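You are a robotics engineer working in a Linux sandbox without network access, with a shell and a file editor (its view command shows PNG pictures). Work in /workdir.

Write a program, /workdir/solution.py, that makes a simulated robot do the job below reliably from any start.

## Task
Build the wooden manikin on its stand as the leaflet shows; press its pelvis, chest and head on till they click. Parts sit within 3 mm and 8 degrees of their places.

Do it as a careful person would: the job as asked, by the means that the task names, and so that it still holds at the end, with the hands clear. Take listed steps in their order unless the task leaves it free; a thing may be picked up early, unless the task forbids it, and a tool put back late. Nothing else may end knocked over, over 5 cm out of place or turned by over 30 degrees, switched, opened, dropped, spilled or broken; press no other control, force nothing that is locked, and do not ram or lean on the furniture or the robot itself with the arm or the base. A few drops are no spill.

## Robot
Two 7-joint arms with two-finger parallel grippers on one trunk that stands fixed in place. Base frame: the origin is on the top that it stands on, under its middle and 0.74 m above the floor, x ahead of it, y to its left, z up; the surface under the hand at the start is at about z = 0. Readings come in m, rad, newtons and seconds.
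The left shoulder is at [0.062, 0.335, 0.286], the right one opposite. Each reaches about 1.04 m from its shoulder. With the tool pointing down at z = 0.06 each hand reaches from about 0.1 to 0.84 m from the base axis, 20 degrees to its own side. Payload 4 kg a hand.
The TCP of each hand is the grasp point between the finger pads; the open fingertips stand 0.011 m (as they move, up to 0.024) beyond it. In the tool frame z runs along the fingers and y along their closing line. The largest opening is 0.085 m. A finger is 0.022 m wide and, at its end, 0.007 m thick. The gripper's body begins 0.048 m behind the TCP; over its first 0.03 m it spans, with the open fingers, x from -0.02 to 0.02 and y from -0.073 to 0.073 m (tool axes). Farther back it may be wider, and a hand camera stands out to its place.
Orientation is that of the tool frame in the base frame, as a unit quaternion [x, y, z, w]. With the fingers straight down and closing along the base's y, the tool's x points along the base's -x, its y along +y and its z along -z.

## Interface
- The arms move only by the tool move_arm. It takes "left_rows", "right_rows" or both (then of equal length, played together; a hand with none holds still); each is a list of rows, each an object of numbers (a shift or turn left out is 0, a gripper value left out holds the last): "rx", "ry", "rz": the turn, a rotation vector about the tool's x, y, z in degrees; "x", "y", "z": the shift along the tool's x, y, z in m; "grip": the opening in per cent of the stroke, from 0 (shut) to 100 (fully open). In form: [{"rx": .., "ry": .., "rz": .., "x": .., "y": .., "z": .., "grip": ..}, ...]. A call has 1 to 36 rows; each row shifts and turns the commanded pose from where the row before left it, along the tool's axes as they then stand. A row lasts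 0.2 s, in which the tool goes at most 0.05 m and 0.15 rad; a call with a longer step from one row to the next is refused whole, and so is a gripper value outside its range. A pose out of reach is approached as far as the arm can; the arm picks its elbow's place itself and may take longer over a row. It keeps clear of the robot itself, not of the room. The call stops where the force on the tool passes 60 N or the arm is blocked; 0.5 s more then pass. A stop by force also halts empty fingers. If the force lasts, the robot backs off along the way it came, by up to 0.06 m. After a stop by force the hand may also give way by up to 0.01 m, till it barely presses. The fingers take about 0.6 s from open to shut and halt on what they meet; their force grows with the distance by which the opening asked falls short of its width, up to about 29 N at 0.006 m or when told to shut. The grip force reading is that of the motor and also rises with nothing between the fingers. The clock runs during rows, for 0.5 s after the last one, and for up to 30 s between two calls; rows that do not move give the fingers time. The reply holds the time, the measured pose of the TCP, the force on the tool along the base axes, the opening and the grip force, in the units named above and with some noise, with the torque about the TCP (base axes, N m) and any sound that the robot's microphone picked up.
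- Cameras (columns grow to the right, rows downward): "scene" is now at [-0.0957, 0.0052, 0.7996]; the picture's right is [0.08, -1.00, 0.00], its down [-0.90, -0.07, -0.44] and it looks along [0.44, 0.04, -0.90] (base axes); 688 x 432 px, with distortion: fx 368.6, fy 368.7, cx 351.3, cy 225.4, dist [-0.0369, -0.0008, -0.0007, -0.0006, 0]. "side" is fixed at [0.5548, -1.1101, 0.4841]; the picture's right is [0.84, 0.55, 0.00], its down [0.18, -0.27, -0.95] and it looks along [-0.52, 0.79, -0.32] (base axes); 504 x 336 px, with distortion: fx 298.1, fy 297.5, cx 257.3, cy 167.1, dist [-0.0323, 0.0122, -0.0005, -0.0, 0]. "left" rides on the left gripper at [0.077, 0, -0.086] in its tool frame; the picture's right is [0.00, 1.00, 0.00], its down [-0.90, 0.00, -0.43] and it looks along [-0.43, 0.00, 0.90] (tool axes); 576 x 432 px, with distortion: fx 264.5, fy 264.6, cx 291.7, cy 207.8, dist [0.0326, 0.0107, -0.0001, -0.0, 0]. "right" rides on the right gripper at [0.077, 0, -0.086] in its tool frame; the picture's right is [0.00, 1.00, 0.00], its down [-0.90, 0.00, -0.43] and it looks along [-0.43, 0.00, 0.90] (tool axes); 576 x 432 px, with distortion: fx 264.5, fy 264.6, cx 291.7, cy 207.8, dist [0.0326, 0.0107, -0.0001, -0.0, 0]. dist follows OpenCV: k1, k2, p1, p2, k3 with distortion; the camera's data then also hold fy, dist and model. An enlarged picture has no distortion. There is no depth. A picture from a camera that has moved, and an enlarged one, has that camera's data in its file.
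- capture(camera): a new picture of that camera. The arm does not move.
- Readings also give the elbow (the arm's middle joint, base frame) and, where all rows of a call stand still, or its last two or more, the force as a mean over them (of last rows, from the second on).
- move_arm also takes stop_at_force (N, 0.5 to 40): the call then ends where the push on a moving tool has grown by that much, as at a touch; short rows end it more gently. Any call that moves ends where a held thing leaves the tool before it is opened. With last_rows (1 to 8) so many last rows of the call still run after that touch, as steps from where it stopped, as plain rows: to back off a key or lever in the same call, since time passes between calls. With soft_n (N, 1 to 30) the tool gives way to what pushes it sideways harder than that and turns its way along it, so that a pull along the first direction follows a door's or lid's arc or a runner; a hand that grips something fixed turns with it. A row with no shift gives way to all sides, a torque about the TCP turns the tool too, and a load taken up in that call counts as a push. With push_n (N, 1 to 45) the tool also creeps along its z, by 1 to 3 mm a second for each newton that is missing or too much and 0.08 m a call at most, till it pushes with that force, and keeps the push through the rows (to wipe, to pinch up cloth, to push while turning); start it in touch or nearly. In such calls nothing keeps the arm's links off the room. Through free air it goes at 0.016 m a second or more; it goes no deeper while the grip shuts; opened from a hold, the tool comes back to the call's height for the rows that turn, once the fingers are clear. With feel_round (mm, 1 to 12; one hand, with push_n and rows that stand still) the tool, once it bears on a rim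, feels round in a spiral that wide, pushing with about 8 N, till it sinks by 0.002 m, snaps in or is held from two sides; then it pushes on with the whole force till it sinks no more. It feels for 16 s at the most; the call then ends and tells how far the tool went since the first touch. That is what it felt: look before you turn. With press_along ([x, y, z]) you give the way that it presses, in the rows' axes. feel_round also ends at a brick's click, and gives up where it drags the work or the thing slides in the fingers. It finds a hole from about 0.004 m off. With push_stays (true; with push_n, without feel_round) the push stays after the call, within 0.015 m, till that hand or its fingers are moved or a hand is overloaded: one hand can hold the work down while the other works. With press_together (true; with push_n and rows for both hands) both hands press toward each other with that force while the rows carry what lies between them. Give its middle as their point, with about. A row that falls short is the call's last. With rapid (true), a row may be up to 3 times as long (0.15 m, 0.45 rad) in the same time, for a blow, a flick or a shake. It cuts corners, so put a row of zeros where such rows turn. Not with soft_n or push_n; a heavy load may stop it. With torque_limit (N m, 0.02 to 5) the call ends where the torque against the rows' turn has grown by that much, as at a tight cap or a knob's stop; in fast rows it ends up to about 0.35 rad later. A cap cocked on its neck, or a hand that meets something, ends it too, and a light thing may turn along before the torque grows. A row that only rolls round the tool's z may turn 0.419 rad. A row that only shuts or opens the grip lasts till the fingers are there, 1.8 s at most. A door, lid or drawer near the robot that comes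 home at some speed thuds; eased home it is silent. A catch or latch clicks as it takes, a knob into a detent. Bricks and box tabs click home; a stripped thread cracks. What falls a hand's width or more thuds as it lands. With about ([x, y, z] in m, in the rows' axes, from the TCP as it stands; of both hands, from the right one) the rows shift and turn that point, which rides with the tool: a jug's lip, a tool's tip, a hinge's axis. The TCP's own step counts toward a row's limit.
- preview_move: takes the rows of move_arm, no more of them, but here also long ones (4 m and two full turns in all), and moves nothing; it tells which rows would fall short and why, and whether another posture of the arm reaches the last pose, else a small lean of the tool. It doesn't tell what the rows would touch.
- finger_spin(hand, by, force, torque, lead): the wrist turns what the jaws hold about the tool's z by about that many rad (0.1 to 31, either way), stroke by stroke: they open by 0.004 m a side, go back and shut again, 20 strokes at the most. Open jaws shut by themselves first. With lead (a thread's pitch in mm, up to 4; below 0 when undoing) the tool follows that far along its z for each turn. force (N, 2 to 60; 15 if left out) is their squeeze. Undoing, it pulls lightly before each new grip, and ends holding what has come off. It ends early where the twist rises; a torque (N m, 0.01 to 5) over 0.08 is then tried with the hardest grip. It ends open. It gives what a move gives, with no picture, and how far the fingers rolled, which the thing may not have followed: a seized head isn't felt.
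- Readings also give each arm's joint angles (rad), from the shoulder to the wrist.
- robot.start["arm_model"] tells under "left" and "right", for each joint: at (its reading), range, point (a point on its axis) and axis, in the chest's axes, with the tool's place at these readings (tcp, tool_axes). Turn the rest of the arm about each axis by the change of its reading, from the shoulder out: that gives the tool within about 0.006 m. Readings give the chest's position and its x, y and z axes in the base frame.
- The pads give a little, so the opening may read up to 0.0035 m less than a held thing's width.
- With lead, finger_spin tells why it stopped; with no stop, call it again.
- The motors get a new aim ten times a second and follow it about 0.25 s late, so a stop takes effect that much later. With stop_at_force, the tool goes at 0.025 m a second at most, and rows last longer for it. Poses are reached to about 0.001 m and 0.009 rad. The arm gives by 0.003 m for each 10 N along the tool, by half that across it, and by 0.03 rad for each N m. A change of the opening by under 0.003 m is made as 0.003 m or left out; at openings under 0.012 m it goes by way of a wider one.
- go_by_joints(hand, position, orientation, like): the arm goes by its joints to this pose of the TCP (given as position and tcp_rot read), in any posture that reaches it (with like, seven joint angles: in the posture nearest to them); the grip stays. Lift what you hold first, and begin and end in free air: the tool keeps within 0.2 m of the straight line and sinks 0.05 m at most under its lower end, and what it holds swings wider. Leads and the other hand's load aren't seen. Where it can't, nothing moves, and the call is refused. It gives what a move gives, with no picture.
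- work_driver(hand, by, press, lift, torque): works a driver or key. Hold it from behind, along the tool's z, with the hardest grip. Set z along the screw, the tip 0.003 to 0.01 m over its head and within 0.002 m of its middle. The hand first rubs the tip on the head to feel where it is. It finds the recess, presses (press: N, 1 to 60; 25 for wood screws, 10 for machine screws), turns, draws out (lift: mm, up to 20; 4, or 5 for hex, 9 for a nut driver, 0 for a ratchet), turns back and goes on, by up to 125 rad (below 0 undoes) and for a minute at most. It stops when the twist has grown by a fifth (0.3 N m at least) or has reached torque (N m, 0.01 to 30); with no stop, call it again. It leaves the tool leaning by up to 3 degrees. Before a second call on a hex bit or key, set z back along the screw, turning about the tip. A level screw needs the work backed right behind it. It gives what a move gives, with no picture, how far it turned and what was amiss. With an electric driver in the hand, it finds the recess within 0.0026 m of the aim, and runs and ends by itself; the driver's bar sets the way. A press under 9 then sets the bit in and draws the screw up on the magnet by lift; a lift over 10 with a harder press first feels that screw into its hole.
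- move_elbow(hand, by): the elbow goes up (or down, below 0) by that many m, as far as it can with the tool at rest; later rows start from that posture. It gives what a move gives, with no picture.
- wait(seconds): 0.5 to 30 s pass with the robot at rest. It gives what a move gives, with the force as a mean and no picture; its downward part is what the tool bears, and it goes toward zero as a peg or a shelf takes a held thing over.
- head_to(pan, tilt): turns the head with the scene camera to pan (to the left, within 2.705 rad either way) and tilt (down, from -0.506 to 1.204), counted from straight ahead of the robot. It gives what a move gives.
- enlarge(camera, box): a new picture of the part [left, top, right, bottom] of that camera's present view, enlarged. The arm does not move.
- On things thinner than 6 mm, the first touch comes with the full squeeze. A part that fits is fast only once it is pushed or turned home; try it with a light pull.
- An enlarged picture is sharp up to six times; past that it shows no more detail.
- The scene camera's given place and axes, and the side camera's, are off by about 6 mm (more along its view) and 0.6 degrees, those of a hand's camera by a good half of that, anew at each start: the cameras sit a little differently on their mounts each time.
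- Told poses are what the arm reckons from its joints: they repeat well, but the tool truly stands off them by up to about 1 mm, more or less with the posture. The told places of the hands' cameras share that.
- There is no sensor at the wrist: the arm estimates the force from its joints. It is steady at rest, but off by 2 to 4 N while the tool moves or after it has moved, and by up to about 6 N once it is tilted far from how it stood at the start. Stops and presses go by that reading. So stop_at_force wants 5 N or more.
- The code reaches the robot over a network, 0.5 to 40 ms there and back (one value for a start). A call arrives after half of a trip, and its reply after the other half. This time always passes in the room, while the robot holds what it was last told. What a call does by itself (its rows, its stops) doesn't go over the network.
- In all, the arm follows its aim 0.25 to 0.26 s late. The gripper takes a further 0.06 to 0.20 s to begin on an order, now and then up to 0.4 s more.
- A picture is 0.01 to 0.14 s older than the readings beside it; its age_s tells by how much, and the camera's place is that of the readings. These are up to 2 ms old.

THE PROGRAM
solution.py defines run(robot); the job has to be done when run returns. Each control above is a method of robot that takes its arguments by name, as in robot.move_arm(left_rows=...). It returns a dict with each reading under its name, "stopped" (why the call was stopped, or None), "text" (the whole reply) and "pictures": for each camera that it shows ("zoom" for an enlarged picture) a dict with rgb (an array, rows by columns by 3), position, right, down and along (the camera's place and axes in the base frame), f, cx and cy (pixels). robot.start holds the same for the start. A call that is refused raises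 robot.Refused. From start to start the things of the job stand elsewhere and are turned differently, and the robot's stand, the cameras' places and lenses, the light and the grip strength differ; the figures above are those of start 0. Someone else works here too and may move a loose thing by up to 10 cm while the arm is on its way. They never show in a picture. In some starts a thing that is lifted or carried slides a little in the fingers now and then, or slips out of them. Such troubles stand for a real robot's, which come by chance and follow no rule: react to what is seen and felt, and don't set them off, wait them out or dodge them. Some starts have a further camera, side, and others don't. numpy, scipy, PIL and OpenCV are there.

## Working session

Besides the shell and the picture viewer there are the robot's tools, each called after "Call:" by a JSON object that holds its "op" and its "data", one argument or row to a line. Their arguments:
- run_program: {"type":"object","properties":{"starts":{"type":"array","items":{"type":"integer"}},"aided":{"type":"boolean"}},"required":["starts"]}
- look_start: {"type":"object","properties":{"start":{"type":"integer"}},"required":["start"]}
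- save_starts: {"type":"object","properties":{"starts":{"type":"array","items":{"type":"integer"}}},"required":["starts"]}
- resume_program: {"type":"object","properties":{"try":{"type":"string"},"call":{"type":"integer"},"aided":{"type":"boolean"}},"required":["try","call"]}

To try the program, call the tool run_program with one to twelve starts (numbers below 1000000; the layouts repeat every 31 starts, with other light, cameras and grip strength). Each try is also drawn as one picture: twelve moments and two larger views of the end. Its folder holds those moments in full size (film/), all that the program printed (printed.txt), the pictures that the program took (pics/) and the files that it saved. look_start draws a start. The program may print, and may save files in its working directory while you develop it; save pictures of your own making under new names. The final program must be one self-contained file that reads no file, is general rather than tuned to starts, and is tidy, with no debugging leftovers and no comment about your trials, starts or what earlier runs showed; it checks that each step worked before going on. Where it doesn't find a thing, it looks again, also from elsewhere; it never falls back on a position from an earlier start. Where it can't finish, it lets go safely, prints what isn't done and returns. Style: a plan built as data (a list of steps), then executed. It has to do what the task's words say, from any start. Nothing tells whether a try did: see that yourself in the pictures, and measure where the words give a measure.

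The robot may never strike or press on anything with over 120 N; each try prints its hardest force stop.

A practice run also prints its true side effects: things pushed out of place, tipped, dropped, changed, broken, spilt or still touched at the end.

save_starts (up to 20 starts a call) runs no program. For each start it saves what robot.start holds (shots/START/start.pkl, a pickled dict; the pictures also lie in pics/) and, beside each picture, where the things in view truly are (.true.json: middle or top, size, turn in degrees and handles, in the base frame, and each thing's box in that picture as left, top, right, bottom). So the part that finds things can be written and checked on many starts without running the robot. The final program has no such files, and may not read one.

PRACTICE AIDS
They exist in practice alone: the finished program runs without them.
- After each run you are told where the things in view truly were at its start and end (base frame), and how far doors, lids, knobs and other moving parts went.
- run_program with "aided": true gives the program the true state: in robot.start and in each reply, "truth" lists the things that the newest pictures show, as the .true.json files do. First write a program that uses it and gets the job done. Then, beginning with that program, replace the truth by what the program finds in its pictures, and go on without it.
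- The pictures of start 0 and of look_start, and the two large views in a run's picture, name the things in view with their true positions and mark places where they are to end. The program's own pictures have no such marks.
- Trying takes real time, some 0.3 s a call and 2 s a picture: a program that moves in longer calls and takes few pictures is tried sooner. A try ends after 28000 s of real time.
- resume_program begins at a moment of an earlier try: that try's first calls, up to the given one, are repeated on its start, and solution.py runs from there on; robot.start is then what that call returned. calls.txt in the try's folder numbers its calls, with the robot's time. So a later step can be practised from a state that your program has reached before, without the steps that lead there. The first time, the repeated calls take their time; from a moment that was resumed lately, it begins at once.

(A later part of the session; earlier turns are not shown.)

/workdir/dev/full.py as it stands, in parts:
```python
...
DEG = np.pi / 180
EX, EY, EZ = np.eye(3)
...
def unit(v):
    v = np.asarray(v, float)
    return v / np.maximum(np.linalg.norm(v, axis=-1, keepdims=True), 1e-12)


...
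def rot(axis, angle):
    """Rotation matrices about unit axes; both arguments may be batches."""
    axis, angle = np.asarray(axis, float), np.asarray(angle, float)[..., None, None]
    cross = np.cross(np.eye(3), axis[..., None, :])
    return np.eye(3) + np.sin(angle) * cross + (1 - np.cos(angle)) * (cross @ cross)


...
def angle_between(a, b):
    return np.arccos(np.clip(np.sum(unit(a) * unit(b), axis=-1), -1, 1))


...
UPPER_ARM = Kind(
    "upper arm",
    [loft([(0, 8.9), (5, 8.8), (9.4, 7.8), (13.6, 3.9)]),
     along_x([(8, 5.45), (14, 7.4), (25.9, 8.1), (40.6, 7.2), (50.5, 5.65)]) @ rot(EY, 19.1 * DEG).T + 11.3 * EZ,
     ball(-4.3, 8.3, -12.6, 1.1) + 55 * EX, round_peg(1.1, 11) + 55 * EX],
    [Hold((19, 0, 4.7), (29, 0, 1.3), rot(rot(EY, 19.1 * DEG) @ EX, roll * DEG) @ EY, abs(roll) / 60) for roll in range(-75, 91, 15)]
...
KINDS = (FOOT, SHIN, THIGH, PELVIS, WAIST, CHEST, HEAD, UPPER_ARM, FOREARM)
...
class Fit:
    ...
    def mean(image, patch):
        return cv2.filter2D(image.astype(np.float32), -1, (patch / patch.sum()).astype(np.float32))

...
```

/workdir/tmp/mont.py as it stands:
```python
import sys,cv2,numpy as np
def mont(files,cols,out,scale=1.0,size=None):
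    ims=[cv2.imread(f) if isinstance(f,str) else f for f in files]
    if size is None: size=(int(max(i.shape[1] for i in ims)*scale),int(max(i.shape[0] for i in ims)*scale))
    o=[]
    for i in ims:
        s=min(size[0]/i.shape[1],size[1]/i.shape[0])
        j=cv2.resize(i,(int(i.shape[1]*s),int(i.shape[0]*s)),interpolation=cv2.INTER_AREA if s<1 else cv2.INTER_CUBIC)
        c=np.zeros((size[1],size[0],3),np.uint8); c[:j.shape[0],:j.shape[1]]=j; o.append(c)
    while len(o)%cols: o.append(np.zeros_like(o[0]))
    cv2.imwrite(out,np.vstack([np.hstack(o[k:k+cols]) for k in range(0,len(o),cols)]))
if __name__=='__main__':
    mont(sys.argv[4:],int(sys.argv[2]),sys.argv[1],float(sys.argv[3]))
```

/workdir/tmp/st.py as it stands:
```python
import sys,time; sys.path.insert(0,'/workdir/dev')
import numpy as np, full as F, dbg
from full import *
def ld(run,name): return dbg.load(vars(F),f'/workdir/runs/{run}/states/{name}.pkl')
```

```bash
cd /workdir; for s in 11 13; do echo == $s; n=$(grep -n "put put on the .* upper arm" runs/020_start$s/log.txt | sed -n 2p | cut -d: -f1); tail -n +$n runs/020_start$s/log.txt | grep -v "locate\|check_load\|free_hands\|choose\|bring\|let_go" | cut -c1-190 | head -70; done
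```

```text
== 11
  544 c697  put put on the right upper arm
  574 c697   pick G(left upper arm@[ 146.09 -343.19   15.86] w62.3 gap67.3 cost10.1 z[-0.47 -0.04 -0.88] rise8)
  590 c707    fit99 pick upper arm d[ 1.2 -0.3  1. ] r[ 0.  -0.6  1. ] 234-0/239,133-1/145 a0.98 
  591 c709      > move_arm left {'stop_at_force': 8} None [] pos [ 155.3 -339.8   40.2] F [ 0.  -0.4 -0.2]
  592 c711    !! Trouble the fingers did not close on the upper arm
  592 c711  PRINT Trouble at 'put on the right upper arm': the fingers did not close on the upper arm.
  592 c711  recover
  593 c712   review
  596 c715   survey 
  628 c749   found 3 of 3 views 16 []
  628 c749  put put on the right upper arm
  709 c749   pick G(left forearm@[ 219.19 -330.41   52.9 ] w14.4 gap19.4 cost0.7 z[-0.15 -0.22 -0.96] rise8)
  722 c757    fit111 pick forearm d[ 0.2 -0.3  0.6] r[ 0.   0.2 -0.6] 79-3/82,72-15/88 a0.87 
  723 c759      > move_arm left {'stop_at_force': 8} None [] pos [ 220.1 -329.3   53.4] F [-0.9  0.   1.7]
  725 c763     fit112 fit_load forearm d[0.2 0.3 0.1] r[0.2 0.  0.1] 62-1/73 a0.91 
  725 c763   set_down left 
  728 c766      fit113 fit_load forearm d[-0.2  0.   0.4] r[ 0.1  0.1 -0.2] 80-3/92 a0.91 
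  729 c768      > move_arm left {'stop_at_force': 5} None [] pos [404.7 -37.8  39.6] F [-2.3  1.   4. ]
  731 c773    fit114 set_down forearm d[-0.3  0.   0.6] r[ 0.1  0.1 -0.7] 69-17/86,70-9/79 a0.82 
  816 c773    !! Trouble no hand can take the upper arm
  816 c773  PRINT Trouble at 'put on the right upper arm': no hand can take the upper arm.
  816 c773  recover
  816 c773   review
  832 c780   survey 
  896 c838   found 3 of 3 views 32 []
  896 c838  put put on the right upper arm
  995 c838    !! Trouble no hand can take the upper arm
  995 c838  PRINT Trouble at 'put on the right upper arm': no hand can take the upper arm.
  995 c838  recover
  995 c838   review
 1003 c840   survey 
 1035 c871   found 3 of 3 views 16 []
 1035 c871  put put on the right upper arm
 1101 c871    !! Trouble no hand can take the upper arm
 1101 c871  PRINT Trouble at 'put on the right upper arm': no hand can take the upper arm.
 1101 c871  recover
 1101 c871   review
 1116 c877   survey 
 1143 c904   found 3 of 3 views 16 []
 1143 c904  put put on the right upper arm
 1227 c904    !! Trouble no hand can take the upper arm
 1227 c904  PRINT Trouble at 'put on the right upper arm': no hand can take the upper arm.
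 1227 c904  recover
 1227 c904   review
 1241 c910   survey 
 1273 c940   found 3 of 3 views 16 []
 1273 c940  put put on the right upper arm
 1362 c940    !! Trouble no hand can take the upper arm
 1362 c940  PRINT Trouble at 'put on the right upper arm': no hand can take the upper arm.
 1362 c940  recover
 1362 c940   review
 1373 c943   survey 
 1407 c975   found 3 of 3 views 16 []
 1407 c975  put put on the right upper arm
 1499 c975    !! Trouble no hand can take the upper arm
 1499 c975  PRINT Trouble at 'put on the right upper arm': no hand can take the upper arm.
 1509 c977  PRINT Not done: put on the right upper arm; put on the left forearm; put on the right forearm; look the figure over; take the hands away.
 1509 c977  END
== 13
  719 c782  put put on the right upper arm
  769 c782   pick G(left upper arm@[ 176.44 -320.59    9.6 ] w12.5 gap21.5 cost9.1 z[ 0.1  -0.63 -0.77] rise8)
  782 c789    fit108 pick upper arm d[-0.1  0.7  0.7] r[-0.9  1.  -0.1] 177-1/186,142-5/152 a0.96 
  783 c791      > move_arm left {'stop_at_force': 8} None [] pos [ 171.7 -298.9   37.2] F [ 0.3 -1.   1.6]
  784 c793    !! Trouble the fingers did not close on the upper arm
  784 c793  PRINT Trouble at 'put on the right upper arm': the fingers did not close on the upper arm.
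  784 c793  recover
  785 c794   review
  794 c802   survey 
  827 c832   found 3 of 3 views 16 []
  827 c832  put put on the right upper arm
  868 c832   pick G(left upper arm@[ 180.29 -324.06    7.74] w69.9 gap74.9 cost6.9 z[-0.05  0.1  -0.99] rise8)
  881 c840    fit121 pick upper arm d[-0.1 -0.1  0.4] r[-0.6 -0.5 -0.1] 179-28/230,172-27/228 a0.85 
  881 c842      > move_arm left {'stop_at_force': 8} None [] pos [ 184.4 -325.4   22.7] F [ 0.3 -1.   1.6]
  883 c843      > move_arm left {} stopped in row 2 (left hand): the held thing left the tool; the commanded pose is now the measured one [] pos [ 185.5 -329.9   38.2] F [ 0.6 -0.3  2.1]
  883 c844    !! Trouble the fingers did not close on the upper arm
  883 c844  PRINT Trouble at 'put on the right upper arm': the fingers did not close on the upper arm.
  883 c844  recover
  885 c847   review
  894 c855   survey 
  930 c886   found 3 of 3 views 16 []
  930 c886  put put on the right upper arm
  960 c886   pick G(left upper arm@[ 167.77 -305.97    7.44] w17.3 gap22.3 cost4.2 z[-0.2  -0.38 -0.9 ] rise8)
  973 c894    fit134 pick upper arm d[ 0.2 -0.1  0.3] r[-1.1  1.3 -0.3] 202-0/213,180-0/187 a0.98 
  974 c896      > move_arm left {'stop_at_force': 8} None [] pos [ 164.  -309.9   28.7] F [0.6 0.4 2. ]
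  977 c900     fit135 fit_load upper arm d[ 0.4  0.7 -1.4] r[-0.4  1.   3.1] 129-0/129 a0.96 
  987 c905     fit136 fit_load upper arm d[ 0.1  0.4 -0.9] r[-0.   0.4  2.9] 125-1/127,121-0/160 a0.97 
  987 c905   set_down left 
  990 c909      fit137 fit_load upper arm d[ 0.2  0.1 -0.8] r[-0.4  0.7  0.3] 114-0/128 a0.95 
  992 c911      > move_arm left {'stop_at_force': 5} None [] pos [ 321.7 -401.    28.7] F [-1.   0.   3.7]
  994 c916    fit138 set_down upper arm d[ 0.1 -0.5 -0.6] r[-1.1  0.3  0.1] 172-0/189,198-0/210 a0.98 
 1025 c916   pick G(left forearm@[ 276.26 -313.05   51.07] w14.4 gap19.4 cost0.7 z[-0.06 -0.14 -0.99] rise8)
 1038 c923    fit139 pick forearm d[-0.5 -0.   0.6] r[0.  0.1 0.6] 101-0/106,99-4/115 a0.95 
 1039 c925      > move_arm left {'stop_at_force': 8} None [] pos [ 276.4 -313.1   51.2] F [ 1.6 -1.2  1.9]
 1042 c929     fit140 fit_load forearm d[ 0.1 -0.   0. ] r[-0.5 -0.   0.1] 100-0/109 a0.95 
 1042 c929   set_down left 
 1046 c932      fit141 fit_load forearm d[-0.3  0.1  0.3] r[-0.2  0.2  1.6] 89-1/120 a0.93 
 1048 c934      > move_arm left {'stop_at_force': 5} None [] pos [370.8 -76.2  37.9] F [0.7 0.  2.4]
 1050 c939    fit142 set_down forearm d[-0.3 -0.2  0.3] r[ 0.1 -0.3  1.6] 100-13/114,96-5/101 a0.89 
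 1074 c939   pick G(left upper arm@[ 324.12 -396.06    8.86] w20.9 gap25.9 cost14.2 z[ 0.41 -0.53 -0.74] rise8)
 1085 c946    fit143 pick upper arm d[-1.  -0.2 -0.1] r[ 0.5 -0.3  0.2] 187-19/213,229-0/233 a0.94 
 1086 c948      > move_arm left {'stop_at_force': 8} None [] pos [ 311.6 -361.2   32.6] F [0.5 0.4 3. ]
 1087 c950    !! Trouble the fingers did not close on the upper arm
 1087 c950  PRINT Trouble at 'put on the right upper arm': the fingers did not close on the upper arm.
 1087 c950  recover
 1088 c951   review
 1095 c958   survey 
 1126 c985   found 3 of 3 views 16 []
 1126 c985  put put on the right upper arm
 1147 c985   pick G(left upper arm@[ 323.34 -406.08    7.52] w13.8 gap18.8 cost11.1 z[ 0.42 -0.53 -0.73] rise8)
 1161 c993    fit156 pick upper arm d[-0.5  0.2  0.5] r[-0.7  1.3 -0.3] 201-0/234,174-1/213 a0.98 
 1162 c995      > move_arm left {'stop_at_force': 8} None [] pos [ 307.  -429.    32.5] F [ 0.9 -0.4  3.1]
 1163 c997    !! Trouble the fingers did not close on the upper arm
 1163 c997  PRINT Trouble at 'put on the right upper arm': the fingers did not close on the upper arm.
 1163 c997  recover
 1164 c998   review
 1175 c1006  survey 
 1225 c1034     > go_by_joints left {'hand': 'left'} None ['heard: thud'] pos [188.8 657.7 408.9] F [2.6 0.  2. ]
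 1269 c1066  found 2 of 3 views 32 ['upper arm']
 1269 c1066 put put on the right upper arm
 1269 c1066   !! Trouble no upper arm is to be seen
 1269 c1066 PRINT Trouble at 'put on the right upper arm': no upper arm is to be seen.
 1269 c1066 recover
 1269 c1066  review
 1276 c1068  survey 
 1367 c1130  found 2 of 3 views 32 ['upper arm']
 1367 c1130 put put on the right upper arm
 1367 c1130   !! Trouble no upper arm is to be seen
 1367 c1130 PRINT Trouble at 'put on the right upper arm': no upper arm is to be seen.
 1367 c1130 recover
```

```bash
cd /workdir/tmp; cat > s1.py <<'EOF'
from st import *
np.set_printoptions(precision=2,suppress=True)
rng=np.random.default_rng(0)
def com(kind):
    lo,hi=kind.corners.min(0),kind.corners.max(0); p=rng.uniform(lo,hi,(200000,3)); ins=np.zeros(len(p),bool)
    for piece in kind.pieces:
        e=ConvexHull(piece).equations
        for k in range(0,len(p),20000): ins[k:k+20000]|=((p[k:k+20000]@e[:,:3].T+e[:,3]).max(1)<0)
    return p[ins].mean(0)
for kind in KINDS:
    c=com(kind); P=kind.corners-c
    D=unit(rng.normal(0,1,(600,3))); h=lambda D:(D@P.T).max(-1)
    D0=D.copy()
    for s in np.geomspace(0.06,0.004,150):
        T=unit(D[:,None]+s*rng.normal(0,1,(len(D),8,3))); H=h(T); j=H.argmin(1); b=H.min(1)<h(D); D[b]=T[np.arange(len(D)),j][b]
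    if kind.turns==0: D=np.c_[0*D[:,0],np.hypot(D[:,0],D[:,1]),D[:,2]]
    cl=[]
    for d in D:
        for q in cl:
            if d@q[0]>0.985: q[1]+=1; break
        else: cl.append([d,1])
    print(kind.name,c*1e3,[(d.round(2).tolist(),n,'%.1f'%(1e3*h(d)),'miss%.0f'%np.degrees(min(angle_between(d,r) for r in kind.rests))) for d,n in sorted(cl,key=lambda q:-q[1])[:8]])
    if kind is UPPER_ARM:
        for roll in range(0,181,10):
            T=np.array([rot(EX,roll*DEG)@rot(EY,p*DEG)@-EZ for p in np.arange(-30,30,0.5)]); H=h(T); print(roll,'%.2f'%(1e3*H.min()),end=' | ')
        print()
EOF
python s1.py; grep "pick G.*pelvis" ../runs/020_start1[013]/log.txt | cut -c1-170
```

```text
foot [ 0.   -6.4   8.45] [([-0.99, -0.02, 0.12], 240, '8.3', 'miss1'), ([0.99, -0.02, 0.12], 225, '8.3', 'miss1'), ([-0.0, 0.0, -1.0], 118, '8.4', 'miss0'), ([-0.14, -0.72, 0.68], 6, '12.8', 'miss77'), ([0.13, -0.72, 0.68], 3, '12.8', 'miss78'), ([-0.8, -0.39, 0.46], 2, '10.3', 'miss32'), ([0.57, -0.58, 0.59], 2, '11.8', 'miss50'), ([0.8, -0.39, 0.45], 1, '10.3', 'miss31')]
shin [-0.02 -0.02 33.2 ] [([0.0, 1.0, -0.08], 593, '9.8', 'miss1'), ([0.0, 0.0, -1.0], 7, '33.2', 'miss0')]
thigh [-0.02  0.   32.88] [([-0.0, 1.0, -0.06], 593, '11.3', 'miss0'), ([0.0, 0.0, -1.0], 7, '32.9', 'miss0')]
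pelvis [-0.06  0.02 15.68] [([-0.01, -0.99, 0.15], 242, '15.2', 'miss88'), ([-0.01, 0.99, 0.15], 211, '15.2', 'miss1'), ([0.0, -0.0, -1.0], 121, '15.7', 'miss0'), ([-0.87, 0.04, 0.5], 15, '26.1', 'miss20'), ([0.87, 0.04, 0.5], 11, '26.2', 'miss77')]
waist [-0.02 -0.02  9.09] [([-0.0, 0.0, 1.0], 146, '9.1', 'miss100'), ([-0.0, 0.0, -1.0], 132, '9.1', 'miss0'), ([0.0, 1.0, 0.08], 125, '15.3', 'miss15'), ([0.0, 0.92, -0.39], 114, '15.3', 'miss13'), ([-0.0, 0.85, 0.53], 83, '15.3', 'miss42')]
chest [ 0.01 -0.01 29.62] [([0.02, -0.99, -0.1], 296, '16.0', 'miss84'), ([-0.02, 0.99, -0.1], 281, '16.0', 'miss1'), ([0.0, 0.0, -1.0], 22, '29.6', 'miss0'), ([-0.01, -1.0, 0.08], 1, '17.3', 'miss95')]
head [ 0.01  0.02 22.36] [([-0.0, 0.99, -0.16], 588, '14.3', 'miss1'), ([0.0, 0.0, -1.0], 12, '22.4', 'miss0')]
upper arm [26.61 -0.02  1.64] [([0.04, -0.98, 0.2], 213, '8.2', 'miss12'), ([0.04, 0.98, 0.2], 204, '8.3', 'miss12'), ([-0.2, 0.04, -0.98], 134, '8.6', 'miss3'), ([0.06, -0.08, 0.99], 8, '11.3', 'miss9'), ([-0.17, -0.28, -0.95], 7, '9.0', 'miss16'), ([0.08, -0.9, 0.43], 5, '8.5', 'miss20'), ([-0.17, 0.27, -0.95], 4, '9.0', 'miss16'), ([-0.07, -0.8, -0.6], 3, '9.9', 'miss9')]
0 8.69 | 10 8.83 | 20 9.26 | 30 9.63 | 40 9.86 | 50 9.97 | 60 9.92 | 70 9.63 | 80 9.30 | 90 8.69 | 100 8.33 | 110 8.36 | 120 8.86 | 130 9.65 | 140 10.27 | 150 10.78 | 160 11.12 | 170 11.32 | 180 11.38 | 
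forearm [-0.02  0.   29.49] [([0.07, 0.99, 0.09], 142, '6.5', 'miss6'), ([0.08, -0.99, 0.09], 106, '6.5', 'miss50'), ([-0.34, -0.94, 0.07], 43, '6.6', 'miss25'), ([0.45, 0.89, 0.06], 31, '6.7', 'miss27'), ([-0.12, 0.99, 0.09], 29, '6.5', 'miss8'), ([-0.35, 0.93, 0.07], 26, '6.6', 'miss21'), ([0.72, -0.69, 0.03], 20, '7.0', 'miss91'), ([0.89, 0.45, 0.01], 18, '7.3', 'miss64')]
../runs/020_start10/log.txt:  391 c454   pick G(left pelvis@[174.36 554.85  14.56] w57.8 gap62.8 cost7.0 z[ 0.64 -0.46 -0.61] rise8)
../runs/020_start10/log.txt:  413 c478   pick G(left pelvis@[371.27 435.85  12.75] w57.8 gap62.8 cost2.3 z[ 0.12  0.88 -0.45] rise23)
../runs/020_start11/log.txt:  304 c388   pick G(right pelvis@[115.62 207.    13.96] w57.8 gap62.8 cost3.1 z[ 0.18  0.22 -0.96] rise8)
../runs/020_start11/log.txt:  319 c411   pick G(left pelvis@[410.57  -2.95  13.29] w57.8 gap62.8 cost2.5 z[ 0.43  0.62 -0.65] rise23)
../runs/020_start13/log.txt:  354 c414   pick G(right pelvis@[109.89  32.89  11.83] w57.8 gap62.8 cost4.5 z[-0.1  -0.36 -0.93] rise8)
../runs/020_start13/log.txt:  377 c441   pick G(left pelvis@[420.68 311.16  12.57] w57.8 gap62.8 cost1.9 z[-0.65 -0.43 -0.63] rise23)
```

```bash
cd /workdir; python tmp/mont.py tmp/m.png 2 1 runs/020_start11/fits/99.jpg runs/020_start13/fits/{108,121,134,143,156}.jpg
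```

```text
(no output)
```

View /workdir/tmp/m.png

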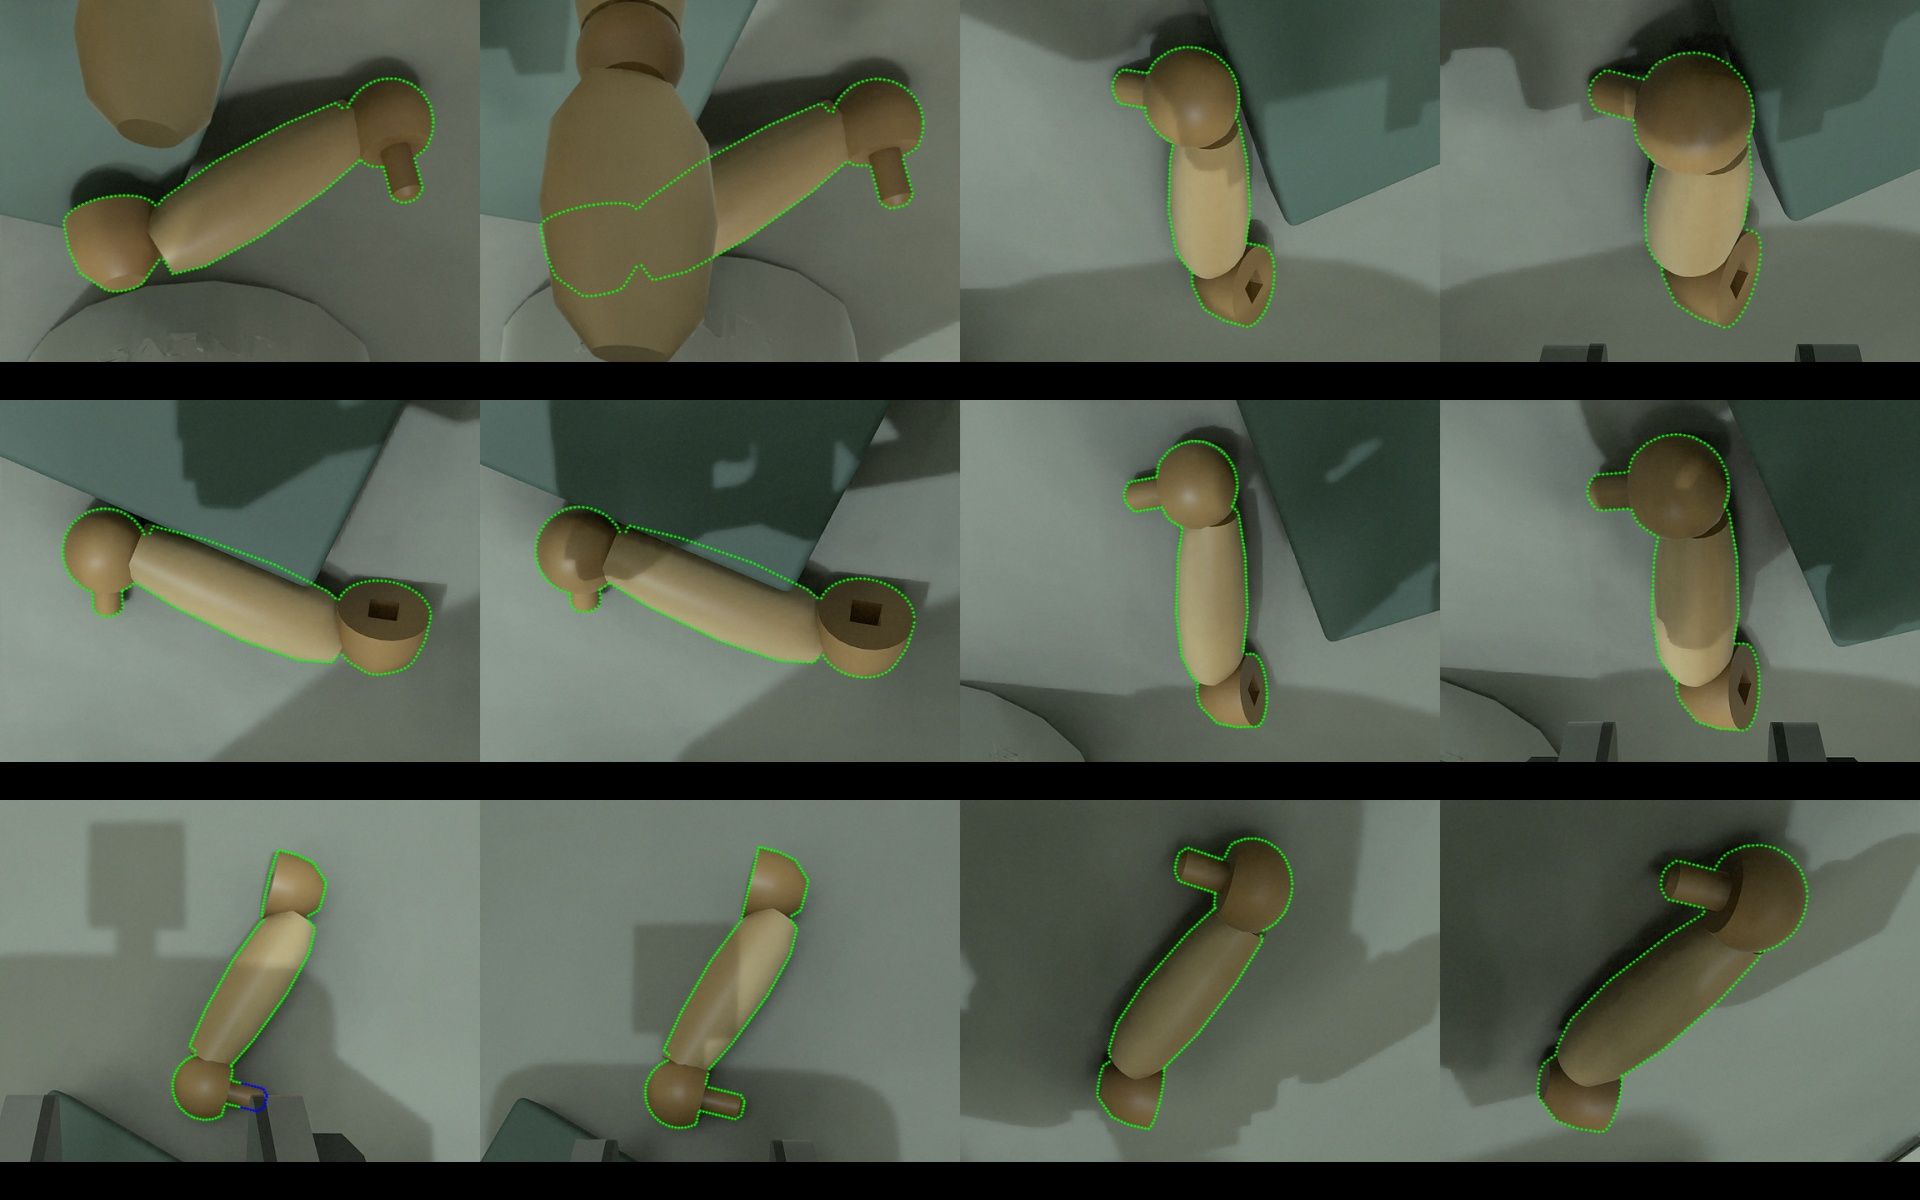

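```bash
cd /workdir; wc -l dev/*.py; cat dev/build.py; cat dev/a_base.py dev/b_shapes.py
```

```text
   100 dev/a_base.py
   185 dev/b_shapes.py
    20 dev/build.py
   301 dev/c_vision.py
    90 dev/collect.py
   154 dev/d_survey.py
   146 dev/dbg.py
   415 dev/e_arm.py
   211 dev/f_room.py
  2239 dev/full.py
   297 dev/g_plan.py
   583 dev/h_job.py
    61 dev/kin_tmp.py
   102 dev/shapefit.py
    24 dev/x0.py
  4928 total
import re,sys,shutil
parts=[]
for n in 'a_base b_shapes c_vision d_survey e_arm f_room g_plan h_job'.split():
    s=open(f'/workdir/dev/{n}.py').read()
    parts.append(re.sub(r'^from [a-h]_\w+ import \*\n+','',s).rstrip('\n')+'\n')
full='\n\n'.join(parts)
open('/workdir/dev/full.py','w').write(full)
if sys.argv[1:]==['final']: open('/workdir/solution.py','w').write(full)
else: open('/workdir/solution.py','w').write('''import sys
sys.path.insert(0,'/workdir/dev')
import full, dbg
dbg.install(vars(full))
full.print=lambda *a: dbg.P('PRINT',*a)
def run(robot):
    try: full.run(robot)
    except Exception as e:
        import traceback; dbg.P('CRASH',traceback.format_exc()); print('CRASH',repr(e))
    dbg.P('END')
''')
print(full.count('\n'),'lines')
"""Builds the wooden manikin on its stand, as the leaflet shows."""
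from collections import Counter, deque
from copy import copy
from dataclasses import dataclass, field
from functools import cache, cached_property
from itertools import product

import cv2
import numpy as np
from scipy import ndimage
from scipy.optimize import least_squares
from scipy.sparse.csgraph import dijkstra
from scipy.spatial import ConvexHull, cKDTree
from scipy.spatial.distance import cdist
from scipy.spatial.transform import Rotation

MM = 0.001
DEG = np.pi / 180
EX, EY, EZ = np.eye(3)
HANDS = ("left", "right")


# ---------------------------------------------------------------- geometry

def unit(v):
    v = np.asarray(v, float)
    return v / np.maximum(np.linalg.norm(v, axis=-1, keepdims=True), 1e-12)


def norm(v):
    return np.linalg.norm(v, axis=-1)


def rot(axis, angle):
    """Rotation matrices about unit axes; both arguments may be batches."""
    axis, angle = np.asarray(axis, float), np.asarray(angle, float)[..., None, None]
    cross = np.cross(np.eye(3), axis[..., None, :])
    return np.eye(3) + np.sin(angle) * cross + (1 - np.cos(angle)) * (cross @ cross)


def rot_from(vector):
    return rot(unit(vector), norm(vector))


def rot_vector(matrix):
    return Rotation.from_matrix(matrix).as_rotvec()


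def frame(rotation=np.eye(3), position=(0, 0, 0)):
    """Homogeneous transforms; both arguments may be batches."""
    rotation, position = np.asarray(rotation, float), np.asarray(position, float)
    out = np.zeros(np.broadcast_shapes(rotation.shape[:-2], position.shape[:-1]) + (4, 4))
    out[..., :3, :3], out[..., :3, 3], out[..., 3, 3] = rotation, position, 1
    return out


def shift(vector):
    return frame(position=vector)


def raised(pose, height):
    return shift(np.multiply.outer(height, EZ)) @ pose


def inverse(pose):
    back = np.swapaxes(pose[..., :3, :3], -1, -2)
    return frame(back, -(back @ pose[..., :3, 3:])[..., 0])


def apply(pose, points):
    return np.asarray(points) @ np.swapaxes(pose[..., :3, :3], -1, -2) + pose[..., None, :3, 3]


def place(pose, point):
    return pose[..., :3, :3] @ np.asarray(point, float) + pose[..., :3, 3]


def nudged(pose, step):
    """The pose shifted by step[:3] and turned about its own origin by step[3:], in the outer axes."""
    return frame(rot_from(step[3:]) @ pose[:3, :3], pose[:3, 3] + step[:3])


def offset(pose, start):
    """The step that nudges start into pose."""
    return np.r_[pose[:3, 3] - start[:3, 3], rot_vector(pose[:3, :3] @ start[:3, :3].T)]


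def wrap(angle):
    return (angle + np.pi) % (2 * np.pi) - np.pi


def angle_between(a, b):
    return np.arccos(np.clip(np.sum(unit(a) * unit(b), axis=-1), -1, 1))


def line_of(start, end, step=0.01, turn=3 * DEG):
    """Poses along the straight line from start to end, without start."""
    way = offset(end, start)
    count = max(1, int(np.ceil(max(norm(way[:3]) / step, norm(way[3:]) / turn) - 1e-9)))
    return np.array([nudged(start, way * (i + 1) / count) for i in range(count)])
from a_base import *


# ---------------------------------------------------------------- shapes (given in mm)

def loft(rings, power=2.0, count=40):
    """Corners of a convex body through level rings (z, half width[, half depth[, middle's y]])."""
    angle = np.arange(count) * 2 * np.pi / count
    x, y = (np.sign(v) * np.abs(v) ** (2 / power) for v in (np.cos(angle), np.sin(angle)))
    filled = [tuple(ring) + (ring[1], 0)[len(ring) - 2:] for ring in rings]
    return np.concatenate([np.c_[a * x, b * y + middle, np.full(count, z)] for z, a, b, middle in filled])


def ball(middle, radius, low, high):
    angles = np.linspace(*np.arcsin(np.clip((np.array([low, high]) - middle) / radius, -0.99, 0.99)), 9)
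    return loft(np.c_[middle + radius * np.sin(angles), radius * np.cos(angles)], count=32)


def round_peg(low, high, chamfer=1.2):
    return loft([(low, 2.95), (high - chamfer, 2.95), (high, 2.95 - chamfer)], count=20)


def square_peg(low, high, half):
    return loft([(low, half), (high - 0.3, half), (high, half - 0.3)], power=16, count=16)


def along_x(rings):
    return loft(rings)[:, ::-1]


def surface(pieces, inset=0.0, spacing=0.002):
    """Points spread over the faces of convex pieces, or a little under them."""
    found = []
    for corners in pieces:
        faces = ConvexHull(corners).equations + (0, 0, 0, inset)
        spans = [np.arange(low - spacing / 2, high + spacing, spacing) for low, high in zip(corners.min(0), corners.max(0))]
        grid = np.stack(np.meshgrid(*spans), -1).reshape(-1, 3)
        height = grid @ faces[:, :3].T + faces[:, 3]
        nearest, height = height.argmax(1), height.max(1)
        points = (grid - height[:, None] * faces[nearest, :3])[np.abs(height) < 0.6 * spacing]
        found.append(points[(points @ faces[:, :3].T + faces[:, 3]).max(1) < 0.1 * spacing])
    return np.concatenate(found)


def thinned(points, spacing):
    return points[np.unique(np.round(points / spacing), axis=0, return_index=True)[1]]


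@dataclass
class Hold:
    """A way to pinch a part: the pads' middle lies between two points, and they close along an axis."""
    start: tuple
    end: tuple
    closing: tuple = None       # None: any way across the part's own z
    cost: float = 0.0


class Kind:
    """A sort of part. Its origin is the mouth of its socket, and its z points up once it is seated."""

    def __init__(self, name, pieces, holds, rests, turns=1, play=0.3):
        self.name, self.holds = name, holds
        self.turns = turns          # how many turns about its z look alike; 0 for all
        self.play = play * MM       # how far off its peg it may come down
        self.rests = [unit(down) for down in rests]
        self.pieces = [piece * MM for piece in pieces]
        self.corners = np.concatenate(self.pieces)
        self.middle = (self.corners.min(0) + self.corners.max(0)) / 2
        self.radius = norm(self.corners - self.middle).max()

    @cached_property
    def skin(self):
        return surface(self.pieces)

    @cached_property
    def volume(self):
        return sum(ConvexHull(piece).volume for piece in self.pieces)

    @cached_property
    def balls(self):
        """Few small spheres that stand for the part while it is carried."""
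        points = thinned(self.skin, 0.007)
        return np.c_[points, np.full(len(points), 0.0005)]

    @cached_property
    def core(self):
        """Few points just under the skin."""
        return thinned(surface(self.pieces, 0.0018), 0.006)


def lying(tilt, ways):
    """Downward directions, in a part's own axes, when its z is tilted by so many degrees."""
    return [rot(EZ, way * DEG) @ rot(EX, tilt * DEG) @ -EZ for way in ways]


UPRIGHT = [-EZ]
FOOT = Kind(
    "foot",
    [loft([(0, 8.5, 18.9, -9.6), (3, 8.85, 19.7, -9.5), (6.5, 8.6, 17.7, -8.3), (11, 7, 12.4, -5.4), (14, 4.6, 7.2, -1)], 2.5),
     ball(17.5, 7.4, 11.5, 22), round_peg(22, 32)],
    [Hold((0, -16, 5), (0, -6, 5), EX), Hold((0, 0, 27), (0, 0, 29))],
    UPRIGHT + lying(97, (90, -90)))
SHIN = Kind(
    "shin",
    [loft([(0, 6.6), (29.5, 9.5), (38.1, 10.15), (45.5, 9.6), (53.5, 8.1)]), ball(55.7, 8.85, 52, 61), round_peg(61, 71)],
    [Hold((0, 0, 34), (0, 0, 43))], UPRIGHT + lying(87, (0,)) + lying(101, (0,)), turns=0, play=0.8)
THIGH = Kind(
    "thigh",
    [loft([(0, 8.2), (28, 11.05), (41.5, 11.8), (49.3, 11.05), (55.8, 9.15)]), ball(57.4, 9.35, 54, 63), round_peg(63, 71, 2)],
    [Hold((0, 0, 34), (0, 0, 43))], UPRIGHT + lying(87, (0,)) + lying(101, (0,)), turns=0, play=0.8)
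PELVIS = Kind(
    "pelvis",
    [loft([(0, 25.95, 14.25), (4, 28.95, 15.95), (12, 28.95, 15.95), (23, 25.95, 14.3), (31, 21, 11.55), (33, 16.9, 9.45)], 2.6, 56),
     square_peg(33, 63, 3)],
    [Hold((0, 0, 8), (0, 0, 10), axis) for axis in (EX, EY)] + [Hold((0, 0, 42), (0, 0, 54), axis, 1.0) for axis in (EX, EY)],
    UPRIGHT + lying(99, (0,)) + lying(111, (0,)) + lying(100, (90,)), turns=2, play=0.5)
WAIST = Kind(
    "waist", [ball(9.1, 15.3, 0, 18.2)], [Hold((0, 0, 9), (0, 0, 9))],
    UPRIGHT + lying(33, (0,)) + lying(80, (0,)), turns=0, play=0.4)
CHEST = Kind(
    "chest",
    [loft([(0, 15.75, 9.6), (4, 19.8, 12.1), (20, 24.85, 15.1), (36, 27.9, 16.75), (46, 26.8, 16), (53, 19.85, 12.05)], 2.6, 56),
     ball(55.15, 7.8, 53, 60), round_peg(60, 71)]
    + [piece + (side * 38, 0, 0) for side in (1, -1)
       for piece in (ball(38, 8.9, 29, 38), square_peg(38, 46.5, 2.6), along_x([(-side * 14, 4.05), (-side * 4, 4.05)]) + 33 * EZ)],
    [Hold((0, 0, 10), (0, 0, 20), EX), Hold((0, 0, 34), (0, 0, 42), EY), Hold((0, 0, 65), (0, 0, 67), None, 3.0)],
    UPRIGHT + lying(84, (0,)) + lying(100, (0,)), turns=2)
HEAD = Kind(
    "head", [loft([(0, 6.45), (4, 9.45), (12, 12.75), (24, 14.75), (33, 13.8), (40, 9.8), (43.5, 4), (44, 0.5)])],
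    [Hold((0, 0, 23), (0, 0, 26))], UPRIGHT + lying(80, (0,)) + lying(97, (0,)), turns=0, play=0.8)
UPPER_ARM = Kind(
    "upper arm",
    [loft([(0, 8.9), (5, 8.8), (9.4, 7.8), (13.6, 3.9)]),
     along_x([(8, 5.45), (14, 7.4), (25.9, 8.1), (40.6, 7.2), (50.5, 5.65)]) @ rot(EY, 19.1 * DEG).T + 11.3 * EZ,
     ball(-4.3, 8.3, -12.6, 1.1) + 55 * EX, round_peg(1.1, 11) + 55 * EX],
    [Hold((19, 0, 4.7), (29, 0, 1.3), rot(rot(EY, 19.1 * DEG) @ EX, roll * DEG) @ EY, abs(roll) / 60) for roll in range(-75, 91, 15)]
    + [Hold((0, 0, 3), (0, 0, 5), rot(EZ, turn * DEG) @ EY, abs(turn) / 60) for turn in (-40, -20, 0, 20, 40)]
    + [Hold((55, 0, -4.3), (55, 0, -4.3), None, 3.0)] * 2,
    [rot(EX, roll * DEG) @ rot(EY, 12 * DEG * np.cos(roll * DEG)) @ -EZ for roll in range(0, 360, 45)])
FOREARM = Kind(
    "forearm",
    [loft([(0, 6.55), (11.8, 7.55), (22.4, 7.15), (40.3, 4.9)]), ball(44, 5.1, 40.3, 48),
     loft([(47.1, 4.1, 1.95), (53.9, 7.1, 3.4), (62.8, 7.55, 3.6), (71.8, 6, 2.85), (76, 3, 1.4)])],
    # Its round part has twelve flats, and it turns as it is let go unless two of them lie on the pads.
    [Hold((0, 0, 16), (0, 0, 24), rot(EZ, turn * DEG) @ EX) for turn in range(15, 180, 30)] + [Hold((0, 0, 59), (0, 0, 65), EY, 0.5)] * 3,
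    UPRIGHT + lying(90, (0, 45, 90, 135)), turns=2, play=0.8)
KINDS = (FOOT, SHIN, THIGH, PELVIS, WAIST, CHEST, HEAD, UPPER_ARM, FOREARM)

# The stand's origin is the foot of its rod; the toes point along its -y.
STAND_HEIGHT, STAND_RADIUS, BOARD_HEIGHT = 0.010, 0.055, 0.014
STAND = Kind("stand", [loft([(-10, 55), (0, 55)]), loft([(0, 2), (162, 2)], count=12)]
             + [square_peg(0, 6.5, 2.35) + side * 17 * EX for side in (1, -1)], [], [])
SOLE_MARKS = np.array([loft([(0.1, 10.65, 23.65, -11)], count=72) + side * 17 * EX for side in (1, -1)]) * MM


def finger_reach(gap):
    """How far the fingertips stand beyond the TCP."""
    return np.sqrt(0.0575 ** 2 - (gap / 2 - 0.0057) ** 2) - 0.033


def hand_balls(gap):
    """Spheres (x, y, z, radius) that cover the gripper and its camera, in the tool's axes."""
    return hand_balls_at(round(min(max(gap, 0), 0.085) / MM * 2) / 2)


@cache
def hand_balls_at(gap_mm):
    pad, tip = gap_mm / 2, finger_reach(gap_mm * MM) / MM
    swing = np.arcsin(37 / 57.5) - np.arcsin((pad - 5.7) / 57.5)
    knuckle = (30.6 + 31.8 * np.cos(swing - 0.13), -84 + 31.8 * np.sin(swing - 0.13))
    finger = [(x, pad + 3.7, tip - back, 3.9) for x in (-7.3, -2.4, 2.4, 7.3) for back in (3.8, 8.5, 13.5, 19, 25, 31)]
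    finger += [(x, pad + y, tip - 1.3, 1.3) for x in (-9.7, 9.7) for y in (1.3, 5.7)]
    finger += [(x, pad + y, tip - back, r) for x in (-6, 6) for y, back, r in ((7, 22, 6.5), (10, 32, 8.5), (15, 42, 10))]
    finger += [(x, y, z, 8.5) for x in (-11, 11) for y, z in np.linspace((pad + 7.2, tip - 44.5), (12.7, -77.5), 4)]
    finger += [(x, y, z, 10) for x in (-6, 6) for y, z in np.linspace((pad + 25, tip - 51), knuckle, 4)]
    body = [(0, 0, -70, 20), (0, 23, -84, 24), (0, -23, -84, 24), (0, 0, -118, 44), (80, 0, -96, 22), (55, 0, -112, 15)]
    body += [(0, 0, z, 48) for z in range(-150, -300, -35)]
    body += [(-39, y, z, 16) for y in (-9, 9) for z in (-90, -106)]
    body += [(x, y, -148, 21) for x in (42, 63) for y in (-28, 0, 28)]
    finger = np.array(finger)
    return np.concatenate([finger, finger * (1, -1, 1, 1), body]) * MM


def carried_balls(kind, grip):
    return np.c_[apply(grip, kind.balls[:, :3]), kind.balls[:, 3]]
```

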